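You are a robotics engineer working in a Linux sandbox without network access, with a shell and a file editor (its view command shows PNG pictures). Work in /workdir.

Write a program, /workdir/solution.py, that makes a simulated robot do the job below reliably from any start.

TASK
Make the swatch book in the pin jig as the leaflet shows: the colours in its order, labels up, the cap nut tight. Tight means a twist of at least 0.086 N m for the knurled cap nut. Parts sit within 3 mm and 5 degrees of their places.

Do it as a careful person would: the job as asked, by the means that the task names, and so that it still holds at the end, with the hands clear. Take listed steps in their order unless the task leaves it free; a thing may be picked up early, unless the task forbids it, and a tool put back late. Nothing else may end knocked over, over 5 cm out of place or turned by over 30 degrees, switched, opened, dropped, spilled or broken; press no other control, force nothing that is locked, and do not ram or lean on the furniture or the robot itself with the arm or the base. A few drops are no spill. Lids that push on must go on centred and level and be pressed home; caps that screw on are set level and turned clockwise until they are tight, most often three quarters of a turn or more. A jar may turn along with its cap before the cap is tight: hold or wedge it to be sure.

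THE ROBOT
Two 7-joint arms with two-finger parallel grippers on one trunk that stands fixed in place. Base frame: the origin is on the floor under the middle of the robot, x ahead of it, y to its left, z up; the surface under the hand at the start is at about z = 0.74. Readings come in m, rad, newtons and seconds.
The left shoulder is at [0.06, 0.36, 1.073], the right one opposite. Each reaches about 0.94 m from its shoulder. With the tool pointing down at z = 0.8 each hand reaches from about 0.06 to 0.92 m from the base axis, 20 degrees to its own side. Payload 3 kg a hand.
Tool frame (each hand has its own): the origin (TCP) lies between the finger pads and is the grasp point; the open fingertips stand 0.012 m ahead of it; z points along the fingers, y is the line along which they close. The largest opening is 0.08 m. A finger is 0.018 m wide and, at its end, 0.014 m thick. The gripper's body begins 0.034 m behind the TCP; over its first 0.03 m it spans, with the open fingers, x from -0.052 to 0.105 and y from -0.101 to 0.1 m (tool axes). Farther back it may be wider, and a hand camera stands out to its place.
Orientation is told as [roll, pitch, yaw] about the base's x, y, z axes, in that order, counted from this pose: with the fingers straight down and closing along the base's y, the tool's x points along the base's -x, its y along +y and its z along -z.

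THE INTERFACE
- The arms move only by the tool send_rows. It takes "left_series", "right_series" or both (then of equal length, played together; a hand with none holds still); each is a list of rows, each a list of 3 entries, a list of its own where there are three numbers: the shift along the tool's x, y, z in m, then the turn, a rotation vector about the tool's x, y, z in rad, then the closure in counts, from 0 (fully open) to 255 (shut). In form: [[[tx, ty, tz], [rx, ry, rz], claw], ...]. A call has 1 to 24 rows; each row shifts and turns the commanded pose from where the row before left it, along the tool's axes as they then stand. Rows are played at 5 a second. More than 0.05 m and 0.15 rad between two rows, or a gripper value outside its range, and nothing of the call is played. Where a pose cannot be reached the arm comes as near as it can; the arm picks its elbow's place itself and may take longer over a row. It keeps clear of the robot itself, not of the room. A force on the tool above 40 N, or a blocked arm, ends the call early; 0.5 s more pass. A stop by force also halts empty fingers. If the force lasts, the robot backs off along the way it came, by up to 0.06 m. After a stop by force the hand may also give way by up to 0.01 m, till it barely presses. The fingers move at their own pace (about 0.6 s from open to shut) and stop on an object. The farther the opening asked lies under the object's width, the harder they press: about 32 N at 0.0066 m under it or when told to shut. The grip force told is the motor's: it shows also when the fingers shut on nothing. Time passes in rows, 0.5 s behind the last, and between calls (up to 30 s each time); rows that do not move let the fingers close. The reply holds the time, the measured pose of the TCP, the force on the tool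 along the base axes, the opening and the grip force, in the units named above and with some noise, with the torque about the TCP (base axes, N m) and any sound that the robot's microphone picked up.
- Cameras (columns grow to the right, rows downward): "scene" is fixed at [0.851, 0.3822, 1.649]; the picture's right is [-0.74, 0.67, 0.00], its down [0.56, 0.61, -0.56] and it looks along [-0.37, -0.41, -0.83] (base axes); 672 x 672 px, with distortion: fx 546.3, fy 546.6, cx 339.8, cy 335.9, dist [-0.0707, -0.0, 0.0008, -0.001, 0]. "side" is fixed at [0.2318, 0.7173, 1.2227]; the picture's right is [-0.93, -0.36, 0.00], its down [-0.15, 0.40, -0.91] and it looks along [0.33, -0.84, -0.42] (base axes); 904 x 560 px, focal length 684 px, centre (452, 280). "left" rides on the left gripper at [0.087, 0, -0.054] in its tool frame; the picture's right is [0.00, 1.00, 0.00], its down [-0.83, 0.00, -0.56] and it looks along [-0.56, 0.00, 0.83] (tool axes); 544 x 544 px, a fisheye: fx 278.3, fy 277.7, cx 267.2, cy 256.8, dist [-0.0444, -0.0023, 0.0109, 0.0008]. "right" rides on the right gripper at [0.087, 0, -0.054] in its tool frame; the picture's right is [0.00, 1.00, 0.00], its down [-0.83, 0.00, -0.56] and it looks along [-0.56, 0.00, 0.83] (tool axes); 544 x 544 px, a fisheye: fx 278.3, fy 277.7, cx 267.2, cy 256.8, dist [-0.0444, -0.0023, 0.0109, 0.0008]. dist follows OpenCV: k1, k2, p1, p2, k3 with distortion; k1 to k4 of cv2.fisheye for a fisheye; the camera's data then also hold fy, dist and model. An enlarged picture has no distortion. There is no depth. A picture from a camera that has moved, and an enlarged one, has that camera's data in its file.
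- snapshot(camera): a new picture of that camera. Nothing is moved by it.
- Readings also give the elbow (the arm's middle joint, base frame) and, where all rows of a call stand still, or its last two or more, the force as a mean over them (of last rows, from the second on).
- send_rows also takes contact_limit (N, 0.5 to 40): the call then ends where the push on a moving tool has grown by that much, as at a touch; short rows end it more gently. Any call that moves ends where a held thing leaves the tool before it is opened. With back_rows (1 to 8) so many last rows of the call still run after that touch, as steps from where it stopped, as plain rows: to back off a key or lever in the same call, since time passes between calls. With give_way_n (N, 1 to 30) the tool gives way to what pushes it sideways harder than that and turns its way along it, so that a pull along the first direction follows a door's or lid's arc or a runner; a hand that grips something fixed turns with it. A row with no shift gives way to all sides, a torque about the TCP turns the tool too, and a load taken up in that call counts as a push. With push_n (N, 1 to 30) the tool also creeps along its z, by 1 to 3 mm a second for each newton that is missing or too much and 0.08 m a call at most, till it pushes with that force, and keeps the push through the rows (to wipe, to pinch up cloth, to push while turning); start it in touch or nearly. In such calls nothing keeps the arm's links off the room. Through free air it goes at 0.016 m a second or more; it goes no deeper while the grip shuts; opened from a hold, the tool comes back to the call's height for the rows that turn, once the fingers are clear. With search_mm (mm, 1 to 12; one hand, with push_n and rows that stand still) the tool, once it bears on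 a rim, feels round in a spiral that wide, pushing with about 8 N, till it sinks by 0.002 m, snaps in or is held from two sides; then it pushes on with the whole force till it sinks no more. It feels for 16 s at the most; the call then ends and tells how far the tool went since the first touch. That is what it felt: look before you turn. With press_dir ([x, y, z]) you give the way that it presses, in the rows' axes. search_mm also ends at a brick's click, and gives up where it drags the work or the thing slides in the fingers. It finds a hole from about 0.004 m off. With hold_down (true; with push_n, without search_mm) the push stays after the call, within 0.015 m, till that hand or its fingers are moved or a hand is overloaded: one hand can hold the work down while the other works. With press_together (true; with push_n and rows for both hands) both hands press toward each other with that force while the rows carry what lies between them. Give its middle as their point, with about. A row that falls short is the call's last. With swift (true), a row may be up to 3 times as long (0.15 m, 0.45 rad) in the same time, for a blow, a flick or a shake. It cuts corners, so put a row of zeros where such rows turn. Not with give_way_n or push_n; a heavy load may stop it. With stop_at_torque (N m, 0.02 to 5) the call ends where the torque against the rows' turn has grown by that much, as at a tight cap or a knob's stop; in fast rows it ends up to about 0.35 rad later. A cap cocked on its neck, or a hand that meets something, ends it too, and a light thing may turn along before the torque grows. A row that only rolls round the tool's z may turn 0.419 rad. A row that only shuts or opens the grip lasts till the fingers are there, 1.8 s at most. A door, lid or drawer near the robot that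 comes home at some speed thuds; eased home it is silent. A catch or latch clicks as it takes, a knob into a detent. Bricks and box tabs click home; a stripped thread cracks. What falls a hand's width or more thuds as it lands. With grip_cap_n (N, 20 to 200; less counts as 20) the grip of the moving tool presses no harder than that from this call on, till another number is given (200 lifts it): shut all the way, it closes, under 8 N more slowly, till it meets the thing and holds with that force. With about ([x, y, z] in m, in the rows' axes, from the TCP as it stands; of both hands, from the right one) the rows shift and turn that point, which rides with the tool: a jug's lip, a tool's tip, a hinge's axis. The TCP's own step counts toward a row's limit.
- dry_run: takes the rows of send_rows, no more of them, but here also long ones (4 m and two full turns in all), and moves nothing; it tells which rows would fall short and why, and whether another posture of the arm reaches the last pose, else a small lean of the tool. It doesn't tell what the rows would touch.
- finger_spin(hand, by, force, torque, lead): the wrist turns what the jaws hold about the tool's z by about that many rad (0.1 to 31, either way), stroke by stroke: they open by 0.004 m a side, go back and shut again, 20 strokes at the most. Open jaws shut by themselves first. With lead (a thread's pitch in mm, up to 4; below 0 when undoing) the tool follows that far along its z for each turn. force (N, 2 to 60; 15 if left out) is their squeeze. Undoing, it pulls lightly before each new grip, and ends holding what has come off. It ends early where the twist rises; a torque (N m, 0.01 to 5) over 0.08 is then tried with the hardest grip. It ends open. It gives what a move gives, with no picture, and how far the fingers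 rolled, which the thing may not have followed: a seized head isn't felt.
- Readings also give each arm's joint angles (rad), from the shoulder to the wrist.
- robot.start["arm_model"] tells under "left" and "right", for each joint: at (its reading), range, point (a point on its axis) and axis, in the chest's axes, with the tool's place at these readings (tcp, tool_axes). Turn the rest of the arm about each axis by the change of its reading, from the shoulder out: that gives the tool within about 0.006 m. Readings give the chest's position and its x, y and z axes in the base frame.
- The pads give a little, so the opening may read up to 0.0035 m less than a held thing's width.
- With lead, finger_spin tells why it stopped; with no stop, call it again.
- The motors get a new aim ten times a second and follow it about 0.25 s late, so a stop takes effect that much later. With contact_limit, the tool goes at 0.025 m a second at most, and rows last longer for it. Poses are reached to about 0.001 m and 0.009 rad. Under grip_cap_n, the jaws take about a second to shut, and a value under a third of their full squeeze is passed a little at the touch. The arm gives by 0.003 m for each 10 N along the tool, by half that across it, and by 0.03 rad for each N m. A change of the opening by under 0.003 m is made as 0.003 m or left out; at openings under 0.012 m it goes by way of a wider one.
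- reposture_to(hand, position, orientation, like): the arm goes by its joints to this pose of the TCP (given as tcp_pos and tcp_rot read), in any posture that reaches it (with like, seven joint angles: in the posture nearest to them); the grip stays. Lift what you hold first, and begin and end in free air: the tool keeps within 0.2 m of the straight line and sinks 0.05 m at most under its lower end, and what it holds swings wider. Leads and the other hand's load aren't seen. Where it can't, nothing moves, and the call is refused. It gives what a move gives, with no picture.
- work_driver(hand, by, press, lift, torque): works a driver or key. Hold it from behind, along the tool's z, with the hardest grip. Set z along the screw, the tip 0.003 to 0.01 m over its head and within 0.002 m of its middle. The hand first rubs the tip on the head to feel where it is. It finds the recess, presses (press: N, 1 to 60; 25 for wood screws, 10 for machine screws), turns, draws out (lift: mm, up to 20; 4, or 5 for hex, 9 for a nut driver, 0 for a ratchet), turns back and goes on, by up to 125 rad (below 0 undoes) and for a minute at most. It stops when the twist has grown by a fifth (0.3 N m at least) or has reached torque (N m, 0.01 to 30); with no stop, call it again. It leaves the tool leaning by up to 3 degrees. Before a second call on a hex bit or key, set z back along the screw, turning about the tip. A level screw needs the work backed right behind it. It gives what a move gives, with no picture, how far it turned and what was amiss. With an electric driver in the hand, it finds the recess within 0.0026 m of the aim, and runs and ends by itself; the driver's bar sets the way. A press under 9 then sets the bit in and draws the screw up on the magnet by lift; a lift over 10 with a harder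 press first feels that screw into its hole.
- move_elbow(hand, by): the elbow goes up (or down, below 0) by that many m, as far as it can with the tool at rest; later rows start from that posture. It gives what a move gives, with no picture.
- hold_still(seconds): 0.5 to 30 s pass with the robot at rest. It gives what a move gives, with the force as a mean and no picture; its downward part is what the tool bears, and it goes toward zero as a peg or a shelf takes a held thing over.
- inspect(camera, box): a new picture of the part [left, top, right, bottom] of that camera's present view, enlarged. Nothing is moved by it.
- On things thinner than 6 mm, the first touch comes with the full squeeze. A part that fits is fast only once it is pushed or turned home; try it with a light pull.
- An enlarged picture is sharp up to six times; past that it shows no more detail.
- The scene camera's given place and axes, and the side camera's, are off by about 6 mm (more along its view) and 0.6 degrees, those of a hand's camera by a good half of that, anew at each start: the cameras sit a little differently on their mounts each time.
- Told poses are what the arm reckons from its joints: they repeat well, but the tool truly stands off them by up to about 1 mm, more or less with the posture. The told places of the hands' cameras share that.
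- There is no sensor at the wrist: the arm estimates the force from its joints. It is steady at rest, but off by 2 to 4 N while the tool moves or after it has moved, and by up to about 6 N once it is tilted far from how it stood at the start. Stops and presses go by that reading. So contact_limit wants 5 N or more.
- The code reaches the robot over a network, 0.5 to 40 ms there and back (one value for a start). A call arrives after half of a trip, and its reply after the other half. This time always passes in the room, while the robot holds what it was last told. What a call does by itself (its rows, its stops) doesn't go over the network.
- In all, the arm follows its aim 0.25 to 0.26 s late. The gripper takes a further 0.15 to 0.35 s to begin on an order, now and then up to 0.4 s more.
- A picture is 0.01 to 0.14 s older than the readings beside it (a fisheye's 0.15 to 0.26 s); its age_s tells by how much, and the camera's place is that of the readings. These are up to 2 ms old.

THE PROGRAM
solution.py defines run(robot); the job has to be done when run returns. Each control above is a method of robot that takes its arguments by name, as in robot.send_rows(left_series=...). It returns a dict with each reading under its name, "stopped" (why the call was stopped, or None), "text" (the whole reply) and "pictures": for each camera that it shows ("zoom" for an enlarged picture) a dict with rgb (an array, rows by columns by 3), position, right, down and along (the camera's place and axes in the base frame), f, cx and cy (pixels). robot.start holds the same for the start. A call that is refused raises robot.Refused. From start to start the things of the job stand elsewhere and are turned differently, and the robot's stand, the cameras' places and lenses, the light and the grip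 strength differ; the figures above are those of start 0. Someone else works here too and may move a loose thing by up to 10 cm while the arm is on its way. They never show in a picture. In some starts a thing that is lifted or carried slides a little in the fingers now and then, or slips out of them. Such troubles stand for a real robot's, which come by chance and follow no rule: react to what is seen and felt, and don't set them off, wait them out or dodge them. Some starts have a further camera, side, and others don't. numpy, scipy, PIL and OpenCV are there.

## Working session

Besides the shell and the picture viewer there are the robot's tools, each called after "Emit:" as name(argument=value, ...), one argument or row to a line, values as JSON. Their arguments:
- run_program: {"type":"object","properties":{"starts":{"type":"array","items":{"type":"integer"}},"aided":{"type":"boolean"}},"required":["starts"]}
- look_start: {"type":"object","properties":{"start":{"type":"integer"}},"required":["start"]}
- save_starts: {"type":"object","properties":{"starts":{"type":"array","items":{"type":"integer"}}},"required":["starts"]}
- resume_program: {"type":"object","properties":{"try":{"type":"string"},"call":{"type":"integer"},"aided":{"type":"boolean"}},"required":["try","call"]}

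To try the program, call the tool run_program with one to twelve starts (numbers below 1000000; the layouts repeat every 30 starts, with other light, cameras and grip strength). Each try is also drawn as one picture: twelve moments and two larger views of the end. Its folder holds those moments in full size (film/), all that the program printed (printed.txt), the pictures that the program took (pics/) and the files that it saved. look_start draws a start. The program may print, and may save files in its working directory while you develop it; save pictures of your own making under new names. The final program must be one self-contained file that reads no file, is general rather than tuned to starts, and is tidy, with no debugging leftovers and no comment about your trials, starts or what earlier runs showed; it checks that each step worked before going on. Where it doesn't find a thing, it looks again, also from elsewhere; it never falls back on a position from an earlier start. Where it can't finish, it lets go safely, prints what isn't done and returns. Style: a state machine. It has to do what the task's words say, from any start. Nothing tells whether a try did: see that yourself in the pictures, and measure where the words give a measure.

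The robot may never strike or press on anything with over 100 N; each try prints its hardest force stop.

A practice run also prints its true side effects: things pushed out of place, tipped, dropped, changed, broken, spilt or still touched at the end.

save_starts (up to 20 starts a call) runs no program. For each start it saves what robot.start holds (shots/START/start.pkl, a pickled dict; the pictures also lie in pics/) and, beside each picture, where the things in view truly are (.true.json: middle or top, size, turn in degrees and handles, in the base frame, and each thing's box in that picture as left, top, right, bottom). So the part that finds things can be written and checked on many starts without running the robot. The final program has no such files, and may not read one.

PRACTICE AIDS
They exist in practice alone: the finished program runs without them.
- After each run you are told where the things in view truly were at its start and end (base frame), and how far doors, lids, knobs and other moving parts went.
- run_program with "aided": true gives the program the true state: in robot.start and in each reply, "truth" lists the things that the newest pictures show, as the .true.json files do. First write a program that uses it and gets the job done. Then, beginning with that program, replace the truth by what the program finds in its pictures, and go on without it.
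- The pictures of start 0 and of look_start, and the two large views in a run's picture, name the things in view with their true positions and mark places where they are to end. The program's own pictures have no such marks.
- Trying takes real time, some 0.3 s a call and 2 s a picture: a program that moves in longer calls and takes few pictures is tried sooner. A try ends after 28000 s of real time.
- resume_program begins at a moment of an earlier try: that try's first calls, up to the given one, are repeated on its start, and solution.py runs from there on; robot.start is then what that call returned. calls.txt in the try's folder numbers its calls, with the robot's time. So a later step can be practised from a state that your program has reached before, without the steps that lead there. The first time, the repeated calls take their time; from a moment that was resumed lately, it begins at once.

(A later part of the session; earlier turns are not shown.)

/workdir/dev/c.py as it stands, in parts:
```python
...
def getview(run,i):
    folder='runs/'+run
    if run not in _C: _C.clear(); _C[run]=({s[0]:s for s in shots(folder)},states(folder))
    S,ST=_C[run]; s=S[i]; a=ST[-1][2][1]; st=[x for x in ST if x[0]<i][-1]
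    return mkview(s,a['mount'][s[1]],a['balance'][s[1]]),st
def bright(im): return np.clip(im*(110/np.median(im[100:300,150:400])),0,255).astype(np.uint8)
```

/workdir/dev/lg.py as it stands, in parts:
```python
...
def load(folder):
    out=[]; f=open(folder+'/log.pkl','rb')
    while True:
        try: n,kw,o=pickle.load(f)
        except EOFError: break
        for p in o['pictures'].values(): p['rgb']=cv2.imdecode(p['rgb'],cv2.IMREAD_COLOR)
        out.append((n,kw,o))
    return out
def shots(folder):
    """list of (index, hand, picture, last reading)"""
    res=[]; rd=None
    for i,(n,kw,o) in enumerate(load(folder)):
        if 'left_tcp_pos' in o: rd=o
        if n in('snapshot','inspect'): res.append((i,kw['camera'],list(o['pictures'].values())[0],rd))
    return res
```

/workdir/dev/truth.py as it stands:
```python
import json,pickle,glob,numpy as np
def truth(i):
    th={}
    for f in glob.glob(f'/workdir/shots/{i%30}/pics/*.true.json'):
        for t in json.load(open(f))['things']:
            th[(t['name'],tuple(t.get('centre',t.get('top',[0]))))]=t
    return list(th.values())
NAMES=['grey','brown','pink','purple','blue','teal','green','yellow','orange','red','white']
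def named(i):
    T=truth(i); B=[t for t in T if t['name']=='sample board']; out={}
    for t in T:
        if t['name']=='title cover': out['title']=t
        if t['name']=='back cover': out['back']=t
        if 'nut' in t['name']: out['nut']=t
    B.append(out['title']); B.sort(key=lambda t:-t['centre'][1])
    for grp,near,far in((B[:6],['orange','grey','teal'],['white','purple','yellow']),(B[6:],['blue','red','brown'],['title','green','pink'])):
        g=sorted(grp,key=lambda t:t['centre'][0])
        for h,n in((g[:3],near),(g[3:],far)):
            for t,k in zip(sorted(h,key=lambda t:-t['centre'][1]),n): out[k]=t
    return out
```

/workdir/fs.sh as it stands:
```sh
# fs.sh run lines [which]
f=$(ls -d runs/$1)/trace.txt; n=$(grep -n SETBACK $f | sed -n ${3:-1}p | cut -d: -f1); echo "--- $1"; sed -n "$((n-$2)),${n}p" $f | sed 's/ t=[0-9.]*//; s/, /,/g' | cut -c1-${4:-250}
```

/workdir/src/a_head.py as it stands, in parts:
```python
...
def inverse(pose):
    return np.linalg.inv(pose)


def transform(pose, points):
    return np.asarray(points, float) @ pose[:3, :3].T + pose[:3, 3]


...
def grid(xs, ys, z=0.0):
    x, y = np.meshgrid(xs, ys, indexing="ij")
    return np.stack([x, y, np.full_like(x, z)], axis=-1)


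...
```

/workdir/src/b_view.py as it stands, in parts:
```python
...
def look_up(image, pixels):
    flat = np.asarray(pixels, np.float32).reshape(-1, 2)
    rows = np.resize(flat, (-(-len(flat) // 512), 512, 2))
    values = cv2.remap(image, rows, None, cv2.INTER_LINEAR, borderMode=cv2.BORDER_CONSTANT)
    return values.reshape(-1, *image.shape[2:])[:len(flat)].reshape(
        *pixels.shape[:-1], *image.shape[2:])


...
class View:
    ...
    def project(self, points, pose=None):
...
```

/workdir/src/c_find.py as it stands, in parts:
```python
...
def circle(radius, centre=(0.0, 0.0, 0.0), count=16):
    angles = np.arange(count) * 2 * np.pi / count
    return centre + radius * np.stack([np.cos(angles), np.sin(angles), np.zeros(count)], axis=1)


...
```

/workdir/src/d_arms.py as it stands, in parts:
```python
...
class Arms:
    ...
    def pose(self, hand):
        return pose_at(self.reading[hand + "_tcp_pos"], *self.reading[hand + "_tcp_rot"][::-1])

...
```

Emit:
run_program(
  starts=[60,67,68,70,72,75],
  aided=true,
)

```text
start 60: the program ran to its end; ended at 169 s after 83 calls; force stops 0; side effects: none; picture: runs/019_start60/film.png
truly, at the start (base frame, m): back cover middle [0.51, -0.211, 0.775], turned 39.0 degrees; sample board middle [0.514, 0.159, 0.755], turned -87.0 degrees; sample board middle [0.54, -0.417, 0.755], turned -87.0 degrees; sample board middle [0.696, -0.409, 0.755], turned -89.0 degrees; sample board middle [0.67, 0.167, 0.755], turned -86.0 degrees; sample board middle [0.532, -0.253, 0.755], turned -88.0 degrees; sample board middle [0.518, 0.077, 0.755], turned -88.0 degrees; sample board middle [0.692, -0.328, 0.755], turned -86.0 degrees; sample board middle [0.674, 0.085, 0.755], turned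 -88.0 degrees; sample board middle [0.51, 0.241, 0.755], turned -87.0 degrees; sample board middle [0.536, -0.335, 0.755], turned -87.0 degrees; sample board middle [0.665, 0.249, 0.755], turned -88.0 degrees; title cover middle [0.688, -0.246, 0.755], turned -87.0 degrees; knurled cap nut middle [0.44, -0.324, 0.746], turned 71.0 degrees; stitcher flywheel middle [0.59, -0.588, 1.195], turned to -0.0 degrees (shut 0.0, open 360.0); stitcher driver middle [0.484, -0.686, 1.034], slid to -0.0 (shut 0.0, open 0.028)
truly, at the end (base frame, m): back cover middle [0.628, -0.07, 0.778], turned -90.0 degrees; sample board middle [0.607, -0.012, 0.752], turned -100.0 degrees; sample board middle [0.54, -0.417, 0.755], turned -87.0 degrees; sample board middle [0.696, -0.409, 0.755], turned -89.0 degrees; sample board middle [0.67, 0.167, 0.755], turned -86.0 degrees; sample board middle [0.532, -0.253, 0.755], turned -88.0 degrees; sample board middle [0.518, 0.077, 0.755], turned -88.0 degrees; sample board middle [0.692, -0.328, 0.755], turned -86.0 degrees; sample board middle [0.674, 0.085, 0.755], turned -88.0 degrees; sample board middle [0.51, 0.241, 0.755], turned -87.0 degrees; sample board middle [0.536, -0.335, 0.755], turned -87.0 degrees; sample board middle [0.665, 0.249, 0.755], turned -88.0 degrees; title cover middle [0.688, -0.246, 0.755], turned -87.0 degrees; knurled cap nut middle [0.44, -0.324, 0.746], turned 71.0 degrees; punched section middle [0.495, 0.38, 0.829], turned -90.0 degrees; back board middle [0.557, 0.38, 0.829], turned -90.0 degrees
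truly, parts that move: stitcher flywheel turns from 0 (shut) to 360 (open) degrees: -0 at the start, -0 to -0 on the way, -0 at the end; stitcher driver slides from 0 (shut) to 28 (open) mm: -0 at the start, -0 to -0 on the way, -0 at the end
back cover: dropped
grey: dropped
grey: there is no room to grip it
grey: there is no room to grip it
grey: there is no room to grip it
Not done: grey, brown, pink, purple, blue, teal, green, yellow, orange, red, white, title cover, cap nut

start 67: the program ran to its end; ended at 159 s after 82 calls; force stops 0; side effects: none; picture: runs/019_start67/film.png
truly, at the start (base frame, m): back cover middle [0.337, -0.34, 0.776], turned 170.0 degrees; sample board middle [0.368, 0.175, 0.755], turned -88.0 degrees; sample board middle [0.378, -0.361, 0.755], turned -96.0 degrees; sample board middle [0.533, -0.38, 0.755], turned -98.0 degrees; sample board middle [0.524, 0.18, 0.755], turned -87.0 degrees; sample board middle [0.398, -0.199, 0.755], turned -97.0 degrees; sample board middle [0.37, 0.093, 0.755], turned -89.0 degrees; sample board middle [0.543, -0.298, 0.755], turned -96.0 degrees; sample board middle [0.526, 0.098, 0.755], turned -89.0 degrees; sample board middle [0.366, 0.257, 0.755], turned -88.0 degrees; sample board middle [0.388, -0.28, 0.755], turned -96.0 degrees; sample board middle [0.522, 0.262, 0.755], turned -89.0 degrees; title cover middle [0.553, -0.217, 0.755], turned -97.0 degrees; knurled cap nut middle [0.649, -0.434, 0.746], turned 12.0 degrees; stitcher flywheel middle [0.44, -0.588, 1.195], turned to -0.0 degrees (shut 0.0, open 360.0); punched section middle [0.531, 0.38, 0.829], turned -90.0 degrees
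truly, at the end (base frame, m): back cover middle [0.478, -0.07, 0.778], turned -90.0 degrees; sample board middle [0.427, 0.043, 0.75], turned -90.0 degrees; sample board middle [0.38, -0.361, 0.755], turned -95.0 degrees; sample board middle [0.533, -0.38, 0.755], turned -98.0 degrees; sample board middle [0.524, 0.18, 0.755], turned -87.0 degrees; sample board middle [0.397, -0.199, 0.755], turned -97.0 degrees; sample board middle [0.37, 0.094, 0.755], turned -89.0 degrees; sample board middle [0.543, -0.298, 0.755], turned -96.0 degrees; sample board middle [0.526, 0.098, 0.755], turned -89.0 degrees; sample board middle [0.366, 0.257, 0.755], turned -88.0 degrees; sample board middle [0.388, -0.28, 0.755], turned -96.0 degrees; sample board middle [0.522, 0.262, 0.755], turned -89.0 degrees; title cover middle [0.553, -0.217, 0.755], turned -97.0 degrees; knurled cap nut middle [0.649, -0.434, 0.746], turned 12.0 degrees; back board middle [0.407, 0.38, 0.829], turned -90.0 degrees; punched section middle [0.345, 0.38, 0.829], turned -90.0 degrees
truly, parts that move: stitcher flywheel turns from 0 (shut) to 360 (open) degrees: -0 at the start, -0 to -0 on the way, -0 at the end
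back cover: dropped
grey: dropped
grey: there is no room to grip it
grey: there is no room to grip it
grey: there is no room to grip it
Not done: grey, brown, pink, purple, blue, teal, green, yellow, orange, red, white, title cover, cap nut

start 68: the program ran to its end; ended at 309 s after 114 calls; force stops 0; side effects: none; picture: runs/019_start68/film.png
truly, at the start (base frame, m): back cover middle [0.514, 0.214, 0.776], turned -94.0 degrees; sample board middle [0.449, 0.169, 0.755], turned -87.0 degrees; sample board middle [0.451, -0.356, 0.755], turned -93.0 degrees; sample board middle [0.607, -0.367, 0.755], turned -95.0 degrees; sample board middle [0.605, 0.177, 0.755], turned -86.0 degrees; sample board middle [0.463, -0.192, 0.755], turned -94.0 degrees; sample board middle [0.453, 0.087, 0.755], turned -88.0 degrees; sample board middle [0.613, -0.286, 0.755], turned -93.0 degrees; sample board middle [0.609, 0.095, 0.755], turned -88.0 degrees; sample board middle [0.445, 0.251, 0.755], turned -87.0 degrees; sample board middle [0.457, -0.274, 0.755], turned -94.0 degrees; sample board middle [0.6, 0.259, 0.755], turned -88.0 degrees; title cover middle [0.619, -0.204, 0.755], turned -94.0 degrees; knurled cap nut middle [0.458, -0.449, 0.746], turned 109.0 degrees; punched section middle [0.569, 0.38, 0.829], turned -90.0 degrees; punched section middle [0.631, 0.38, 0.829], turned -90.0 degrees
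truly, at the end (base frame, m): back cover middle [0.514, 0.214, 0.776], turned -94.0 degrees; sample board middle [0.449, 0.169, 0.755], turned -87.0 degrees; sample board middle [0.451, -0.356, 0.755], turned -93.0 degrees; sample board middle [0.607, -0.367, 0.755], turned -95.0 degrees; sample board middle [0.605, 0.177, 0.755], turned -86.0 degrees; sample board middle [0.463, -0.192, 0.755], turned -94.0 degrees; sample board middle [0.453, 0.087, 0.755], turned -88.0 degrees; sample board middle [0.613, -0.286, 0.755], turned -93.0 degrees; sample board middle [0.609, 0.095, 0.755], turned -88.0 degrees; sample board middle [0.445, 0.251, 0.755], turned -87.0 degrees; sample board middle [0.457, -0.274, 0.755], turned -94.0 degrees; sample board middle [0.6, 0.259, 0.755], turned -88.0 degrees; title cover middle [0.619, -0.204, 0.755], turned -94.0 degrees; knurled cap nut middle [0.458, -0.449, 0.746], turned 109.0 degrees; punched section middle [0.445, 0.38, 0.829], turned -90.0 degrees; back board middle [0.507, 0.38, 0.829], turned -90.0 degrees
back cover: it does not stay where it was seen
back cover: it does not stay where it was seen
back cover: it does not stay where it was seen
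back cover: it does not stay where it was seen
Not done: back cover, grey, brown, pink, purple, blue, teal, green, yellow, orange, red, white, title cover, cap nut

start 70: the program ran to its end; ended at 556 s after 302 calls; force stops 0; side effects: none; picture: runs/019_start70/film.png
truly, at the start (base frame, m): back cover middle [0.632, 0.016, 0.776], turned 27.0 degrees; sample board middle [0.476, 0.142, 0.755], turned -96.0 degrees; sample board middle [0.458, -0.337, 0.755], turned -95.0 degrees; sample board middle [0.614, -0.352, 0.755], turned -97.0 degrees; sample board middle [0.631, 0.127, 0.755], turned -95.0 degrees; sample board middle [0.475, -0.174, 0.755], turned -96.0 degrees; sample board middle [0.468, 0.06, 0.755], turned -96.0 degrees; sample board middle [0.622, -0.271, 0.755], turned -95.0 degrees; sample board middle [0.623, 0.045, 0.755], turned -97.0 degrees; sample board middle [0.483, 0.224, 0.755], turned -95.0 degrees; sample board middle [0.467, -0.255, 0.755], turned -95.0 degrees; sample board middle [0.639, 0.209, 0.755], turned -97.0 degrees; title cover middle [0.63, -0.189, 0.755], turned -96.0 degrees; knurled cap nut middle [0.519, -0.437, 0.746], turned 118.0 degrees; back board middle [0.507, 0.38, 0.829], turned -90.0 degrees; punched section middle [0.569, 0.38, 0.829], turned -90.0 degrees
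truly, at the end (base frame, m): back cover middle [0.578, -0.07, 0.778], turned -91.0 degrees; sample board middle [0.578, -0.071, 0.762], turned -90.0 degrees; sample board middle [0.578, -0.07, 0.767], turned -90.0 degrees; sample board middle [0.578, -0.071, 0.77], turned -91.0 degrees; sample board middle [0.578, -0.07, 0.772], turned -91.0 degrees; sample board middle [0.53, -0.07, 0.766], turned -90.0 degrees; sample board middle [0.468, 0.06, 0.755], turned -96.0 degrees; sample board middle [0.622, -0.275, 0.755], turned -96.0 degrees; sample board middle [0.623, 0.045, 0.755], turned -97.0 degrees; sample board middle [0.483, 0.224, 0.755], turned -95.0 degrees; sample board middle [0.467, -0.255, 0.755], turned -95.0 degrees; sample board middle [0.639, 0.209, 0.755], turned -97.0 degrees; title cover middle [0.63, -0.189, 0.755], turned -96.0 degrees; knurled cap nut middle [0.519, -0.437, 0.746], turned 118.0 degrees; punched section middle [0.445, 0.38, 0.829], turned -90.0 degrees; back board middle [0.507, 0.38, 0.829], turned -90.0 degrees
truly, parts that move: stitcher flywheel turns from 0 (shut) to 360 (open) degrees: -0 at the start, -0 to -0 on the way, -0 at the end
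back cover: dropped
grey: dropped
brown: dropped
brown: it does not lie flat in the jig
pink: dropped
pink: it does not lie flat in the jig
purple: dropped
purple: it does not lie flat in the jig
blue: it was not found
blue: it was not found
blue: it was not found
blue: there is no room to grip it
Not done: blue, teal, green, yellow, orange, red, white, title cover, cap nut

start 72: the program ran to its end; ended at 386 s after 179 calls; force stops 0; side effects: none; picture: runs/019_start72/film.png
truly, at the start (base frame, m): back cover middle [0.418, 0.112, 0.776], turned -1.0 degrees; sample board middle [0.402, 0.111, 0.755], turned -89.0 degrees; sample board middle [0.404, -0.419, 0.755], turned -89.0 degrees; sample board middle [0.56, -0.418, 0.755], turned -91.0 degrees; sample board middle [0.558, 0.115, 0.755], turned -88.0 degrees; sample board middle [0.403, -0.255, 0.755], turned -90.0 degrees; sample board middle [0.404, 0.029, 0.755], turned -89.0 degrees; sample board middle [0.559, -0.336, 0.755], turned -88.0 degrees; sample board middle [0.56, 0.033, 0.755], turned -90.0 degrees; sample board middle [0.4, 0.193, 0.755], turned -88.0 degrees; sample board middle [0.403, -0.337, 0.755], turned -89.0 degrees; sample board middle [0.556, 0.197, 0.755], turned -90.0 degrees; title cover middle [0.559, -0.254, 0.755], turned -90.0 degrees; knurled cap nut middle [0.639, -0.476, 0.746], turned 46.0 degrees; punched section middle [0.581, 0.33, 0.829], turned -90.0 degrees; punched section middle [0.519, 0.33, 0.829], turned -90.0 degrees
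truly, at the end (base frame, m): back cover middle [0.528, -0.119, 0.778], turned -90.0 degrees; sample board middle [0.529, -0.12, 0.765], turned -90.0 degrees; sample board middle [0.404, -0.419, 0.755], turned -89.0 degrees; sample board middle [0.56, -0.418, 0.755], turned -91.0 degrees; sample board middle [0.558, 0.115, 0.755], turned -88.0 degrees; sample board middle [0.403, -0.255, 0.755], turned -90.0 degrees; sample board middle [0.486, -0.12, 0.765], turned -90.0 degrees; sample board middle [0.559, -0.336, 0.755], turned -88.0 degrees; sample board middle [0.56, 0.033, 0.755], turned -90.0 degrees; sample board middle [0.401, 0.192, 0.755], turned -88.0 degrees; sample board middle [0.403, -0.337, 0.755], turned -89.0 degrees; sample board middle [0.556, 0.197, 0.755], turned -90.0 degrees; title cover middle [0.559, -0.254, 0.755], turned -90.0 degrees; knurled cap nut middle [0.639, -0.476, 0.746], turned 46.0 degrees; back board middle [0.457, 0.33, 0.829], turned -90.0 degrees; punched section middle [0.395, 0.33, 0.829], turned -90.0 degrees
back cover: dropped
grey: dropped
grey: it does not lie flat in the jig
grey: the fingers missed it
grey: it does not stay where it was seen
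Not done: grey, brown, pink, purple, blue, teal, green, yellow, orange, red, white, title cover, cap nut

start 75: the program ran to its end; ended at 299 s after 138 calls; force stops 0; side effects: none; picture: runs/019_start75/film.png
truly, at the start (base frame, m): back cover middle [0.312, -0.348, 0.776], turned -149.0 degrees; sample board middle [0.397, 0.176, 0.755], turned -96.0 degrees; sample board middle [0.349, -0.354, 0.755], turned -91.0 degrees; sample board middle [0.505, -0.36, 0.755], turned -93.0 degrees; sample board middle [0.552, 0.16, 0.755], turned -95.0 degrees; sample board middle [0.355, -0.19, 0.755], turned -92.0 degrees; sample board middle [0.389, 0.094, 0.755], turned -96.0 degrees; sample board middle [0.508, -0.278, 0.755], turned -91.0 degrees; sample board middle [0.544, 0.078, 0.755], turned -97.0 degrees; sample board middle [0.405, 0.257, 0.755], turned -95.0 degrees; sample board middle [0.352, -0.272, 0.755], turned -92.0 degrees; sample board middle [0.56, 0.242, 0.755], turned -97.0 degrees; title cover middle [0.511, -0.196, 0.755], turned -92.0 degrees; knurled cap nut middle [0.614, -0.324, 0.746], turned -27.0 degrees; stitcher flywheel middle [0.44, -0.588, 1.195], turned to -0.0 degrees (shut 0.0, open 360.0); leaflet middle [0.742, -0.037, 0.873], turned -93.0 degrees
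truly, at the end (base frame, m): back cover middle [0.478, -0.07, 0.778], turned -90.0 degrees; sample board middle [0.478, -0.069, 0.762], turned -90.0 degrees; sample board middle [0.458, -0.118, 0.764], turned -95.0 degrees; sample board middle [0.505, -0.36, 0.755], turned -93.0 degrees; sample board middle [0.552, 0.16, 0.755], turned -95.0 degrees; sample board middle [0.355, -0.19, 0.755], turned -92.0 degrees; sample board middle [0.389, 0.095, 0.755], turned -96.0 degrees; sample board middle [0.508, -0.278, 0.755], turned -91.0 degrees; sample board middle [0.544, 0.078, 0.755], turned -97.0 degrees; sample board middle [0.405, 0.257, 0.755], turned -95.0 degrees; sample board middle [0.351, -0.273, 0.755], turned -92.0 degrees; sample board middle [0.56, 0.242, 0.755], turned -97.0 degrees; title cover middle [0.511, -0.196, 0.755], turned -92.0 degrees; knurled cap nut middle [0.614, -0.324, 0.746], turned -27.0 degrees; back board middle [0.407, 0.38, 0.829], turned -90.0 degrees; punched section middle [0.345, 0.38, 0.829], turned -90.0 degrees
truly, parts that move: stitcher flywheel turns from 0 (shut) to 360 (open) degrees: -0 at the start, -0 to -0 on the way, -0 at the end
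back cover: dropped
grey: dropped
brown: dropped
brown: there is no room to grip it
brown: there is no room to grip it
brown: there is no room to grip it
Not done: brown, pink, purple, blue, teal, green, yellow, orange, red, white, title cover, cap nut
```

```bash
cd /workdir && cat > dev/vw.py <<'E'
"""vw.py run:idx ... : last snapshot at or before idx"""
from c import *
T=[]
for a in sys.argv[1:]:
    run,i=a.split(':'); run=os.path.basename(glob.glob('runs/'+run.replace('_','_start'))[0])
    idx=[sh[0] for sh in shots('runs/'+run)]; i=[k for k in idx if k<=int(i)][-1]
    v,st=getview(run,i); im=bright(v.picture['rgb'][...,::-1])[:400,40:504].copy()
    cv2.putText(im,f'{a} {i}',(5,15),0,.5,(255,255,255),1); T.append(cv2.resize(im,None,fx=.8,fy=.8,interpolation=cv2.INTER_AREA))
n=min(3,len(T)); T+=[T[0]*0]*(-len(T)%n)
cv2.imwrite('v/a.png',np.vstack([np.hstack(T[k:k+n]) for k in range(0,len(T),n)]))
E
python dev/ev.py 019 | cut -c1-420; grep -h DROP runs/019*/trace.txt | sed 's/.*DROP//; s/rpy.*//' | tr '\n' ';'; sh fs.sh 019_start68 12 1 170 | grep '#'; python dev/vw.py 019_60:999 019_67:999 019_75:999 019_68:35 019_72:70 019_70:999
```

```text
60 40:odd back z754.2 [15.7,-3.4,42.9] s0.90 | 73:SB grey/slide:there is no room to grip it | 78:SB grey/slide:there is no room to grip it | 82:SB grey/slide:there is no room to grip it
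67 73:SB grey/slide:there is no room to grip it | 77:SB grey/slide:there is no room to grip it | 81:SB grey/slide:there is no room to grip it
68 24:MOVED back [ 138. -413.] | 24:odd back z739.3 [-40.2,4.2,174.0] s0.62 | 28:odd back z745.3 [2.7,-17.2,174.2] s0.81 | 31:odd back z756.9 [4.0,-0.0,-4.0] s0.50 | 31:odd back z756.9 [4.0,-0.0,-4.0] s0.50 | 37:odd back z756.2 [-3.8,-2.7,176.0] s0.47 | 39:odd back z756.1 [-0.1,-1.0,-4.0] s0.59 | 39:odd back z756.1 [-0.1,-1.0,-4.0] s0.59 | 42:SB back/approach:it does not stay where it was seen | 46:odd back z737.4 [-
70 24:MOVED back [ -28. -111.] | 24:odd back z808.2 [35.7,-8.9,94.7] s0.54 | 43:odd back z756.3 [8.5,0.1,-46.9] s0.82 | 45:odd back z762.6 [9.7,-5.0,-45.1] s0.92 | 114:held brown [17.6,0.2,-11.0] [0.1,12.7,-0.2] s0.97 | 137:SB brown/check_board:it does not lie flat in the jig | 183:SB pink/check_board:it does not lie flat in the jig | 197:SLIP [636.8,126.2,820.9] | 234:SB purple/check_board:it does not lie flat in th
72 94:SB grey/check_board:it does not lie flat in the jig | 105:odd grey z767.2 [-0.5,4.7,0.9] s0.95 | 119:odd grey z771.0 [13.0,2.6,-0.4] s0.95 | 121:odd grey z766.1 [13.4,2.9,-0.4] s0.88 | 124:SB grey/pick:the fingers missed it | 148:odd grey z770.0 [13.5,2.8,0.3] s0.88 | 152:odd grey z771.7 [12.6,3.5,0.2] s0.95 | 156:odd grey z771.5 [13.2,3.3,0.2] s0.95 | 178:SB grey/approach:it does not stay where it was seen
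75 105:odd brown z747.9 [61.4,3.9,-4.8] s0.88 | 105:SB brown/slide:there is no room to grip it | 111:odd brown z759.3 [64.9,-2.1,-5.7] s1.00 | 117:odd brown z759.4 [64.7,-2.3,-5.7] s0.98 | 123:odd brown z759.2 [64.7,-2.0,-5.6] s0.99 | 129:odd brown z738.8 [58.7,6.4,-2.2] s0.98 | 129:SB brown/slide:there is no room to grip it | 137:odd brown z733.8 [16.8,-12.3,-14.3] s0.85 | 137:SB brown/slide:there is no room to grip
 back cover at [0.3, -24.2, 98.1] ; grey at [19.8, -0.1, 68.9] ; back cover at [-43.2, -115.6, 98.1] ; grey at [-5.6, 54.6, 73.7] ; back cover at [45.4, 16.1, 97.6] ; grey at [-57.3, 157.7, 72.5] ; brown at [-16.5, -74.1, 73.1] ; pink at [42.9, -195.0, 72.9] ; purple at [59.2, 195.9, 72.9] ; back cover at [-30.8, 125.1, 98.2] ; grey at [-36.2, 102.0, 72.9] ; back cover at [-72.9, -158.4, 98.2] ; grey at [-26.7, 135.7, 73.0] ; brown at [19.3, 0.4, 68.4] ;  # find_boards back cover [669.5,-207.1,756.2] rpy[-3.8,-2.7,176.0] s=0.47 c=[-0.984 -0.012 -0.022] rel=0.00 ev=[ 0.    0.42 -0.   -0.01]
  # == approach ['back cover']
  # find_boards back cover [566.4,-199.7,756.1] rpy[-0.1,-1.0,-4.0] s=0.59 c=[-0.479 -0.002 -0.026] rel=0.00 ev=[ 0.45  0.   -0.02 -0.  ]
  # find_boards back cover [566.4,-199.7,756.1] rpy[-0.1,-1.0,-4.0] s=0.59 c=[-0.479 -0.002 -0.026] rel=0.00 ev=[ 0.45  0.   -0.02 -0.  ]
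  # == approach ['back cover']
  # find_boards back cover [640.2,-204.7,756.7] rpy[-0.3,-0.4,176.0] s=0.78 c=[-0.729 -0.005 -0.028] rel=0.00 ev=[ 0.    0.57 -0.   -0.66]
  # == approach ['back cover']
  # SETBACK it does not stay where it was seen
```

View /workdir/v/a.png

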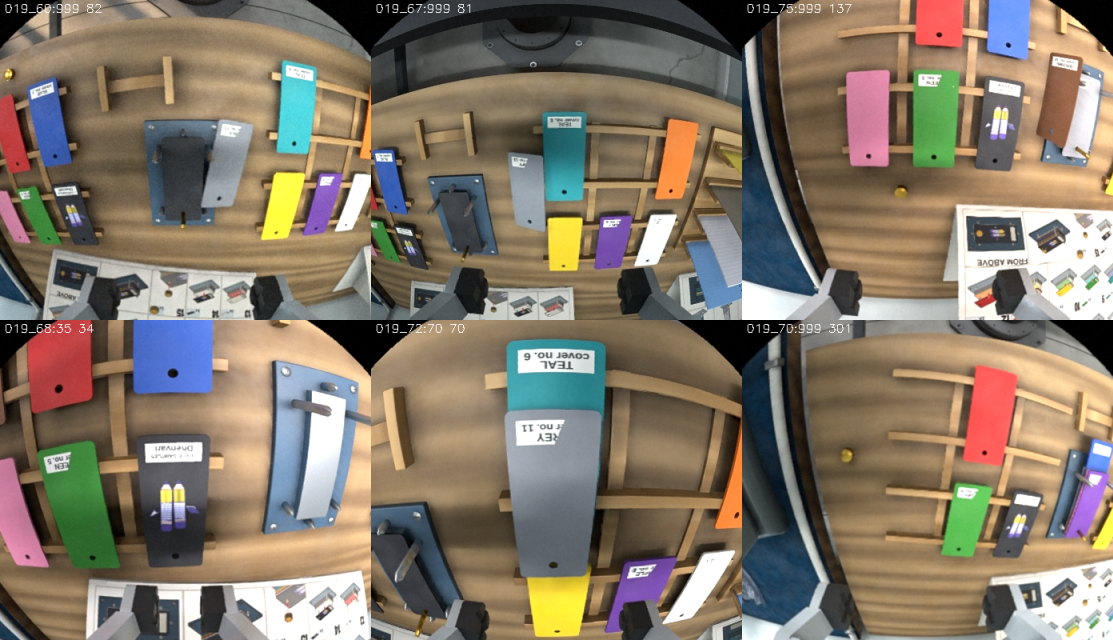

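```bash
cd /workdir && cat > dev/t6.py <<'E'
from c import *
seen={}
for n,kw,o in load('runs/019_start60'):
    for t in o.get('truth') or []:
        if t['name'] not in seen and t['name'] in('drying rack','cover rest') or 'jig' in t['name']: seen[t['name']]={k:v for k,v in t.items() if k not in('box','name')}
print(seen)
T=[]
for run,i in(('019_start60',82),('019_start68',34)):
    v,st=getview(run,i); J=st[2][0]['jigs']['right']
    g=transform(J,grid(np.arange(-.2,.14,.00075),np.arange(-.2,.2,.00075),.006))
    im=bright(look_up(v.rgb,v.project(g))[...,::-1]).copy()
    for x in np.arange(-.2,.14,.02):
        for y in np.arange(-.2,.2,.02): cv2.circle(im,(round((y+.2)/.00075),round((x+.2)/.00075)),1 if abs(x)+abs(y)>.001 else 3,(0,255,0),-1)
    T.append(im)
cv2.imwrite('v/a.png',np.hstack(T)); print(transform(inverse(J),v.pose[:3,3]))
E
python dev/t6.py
```

```text
{'cover rest': {'centre': [0.496, -0.126, 0.747], 'size': [0.09, 0.06, 0.014], 'yaw': -87.0, 'tilt': 0, 'foot_top_z': [0.74, 0.754]}, 'drying rack': {'centre': [0.592, 0.163, 0.747], 'size': [0.24, 0.25, 0.014], 'yaw': -87.0, 'tilt': 0, 'foot_top_z': [0.74, 0.754]}}
[-0.051 -0.132  0.162]
```

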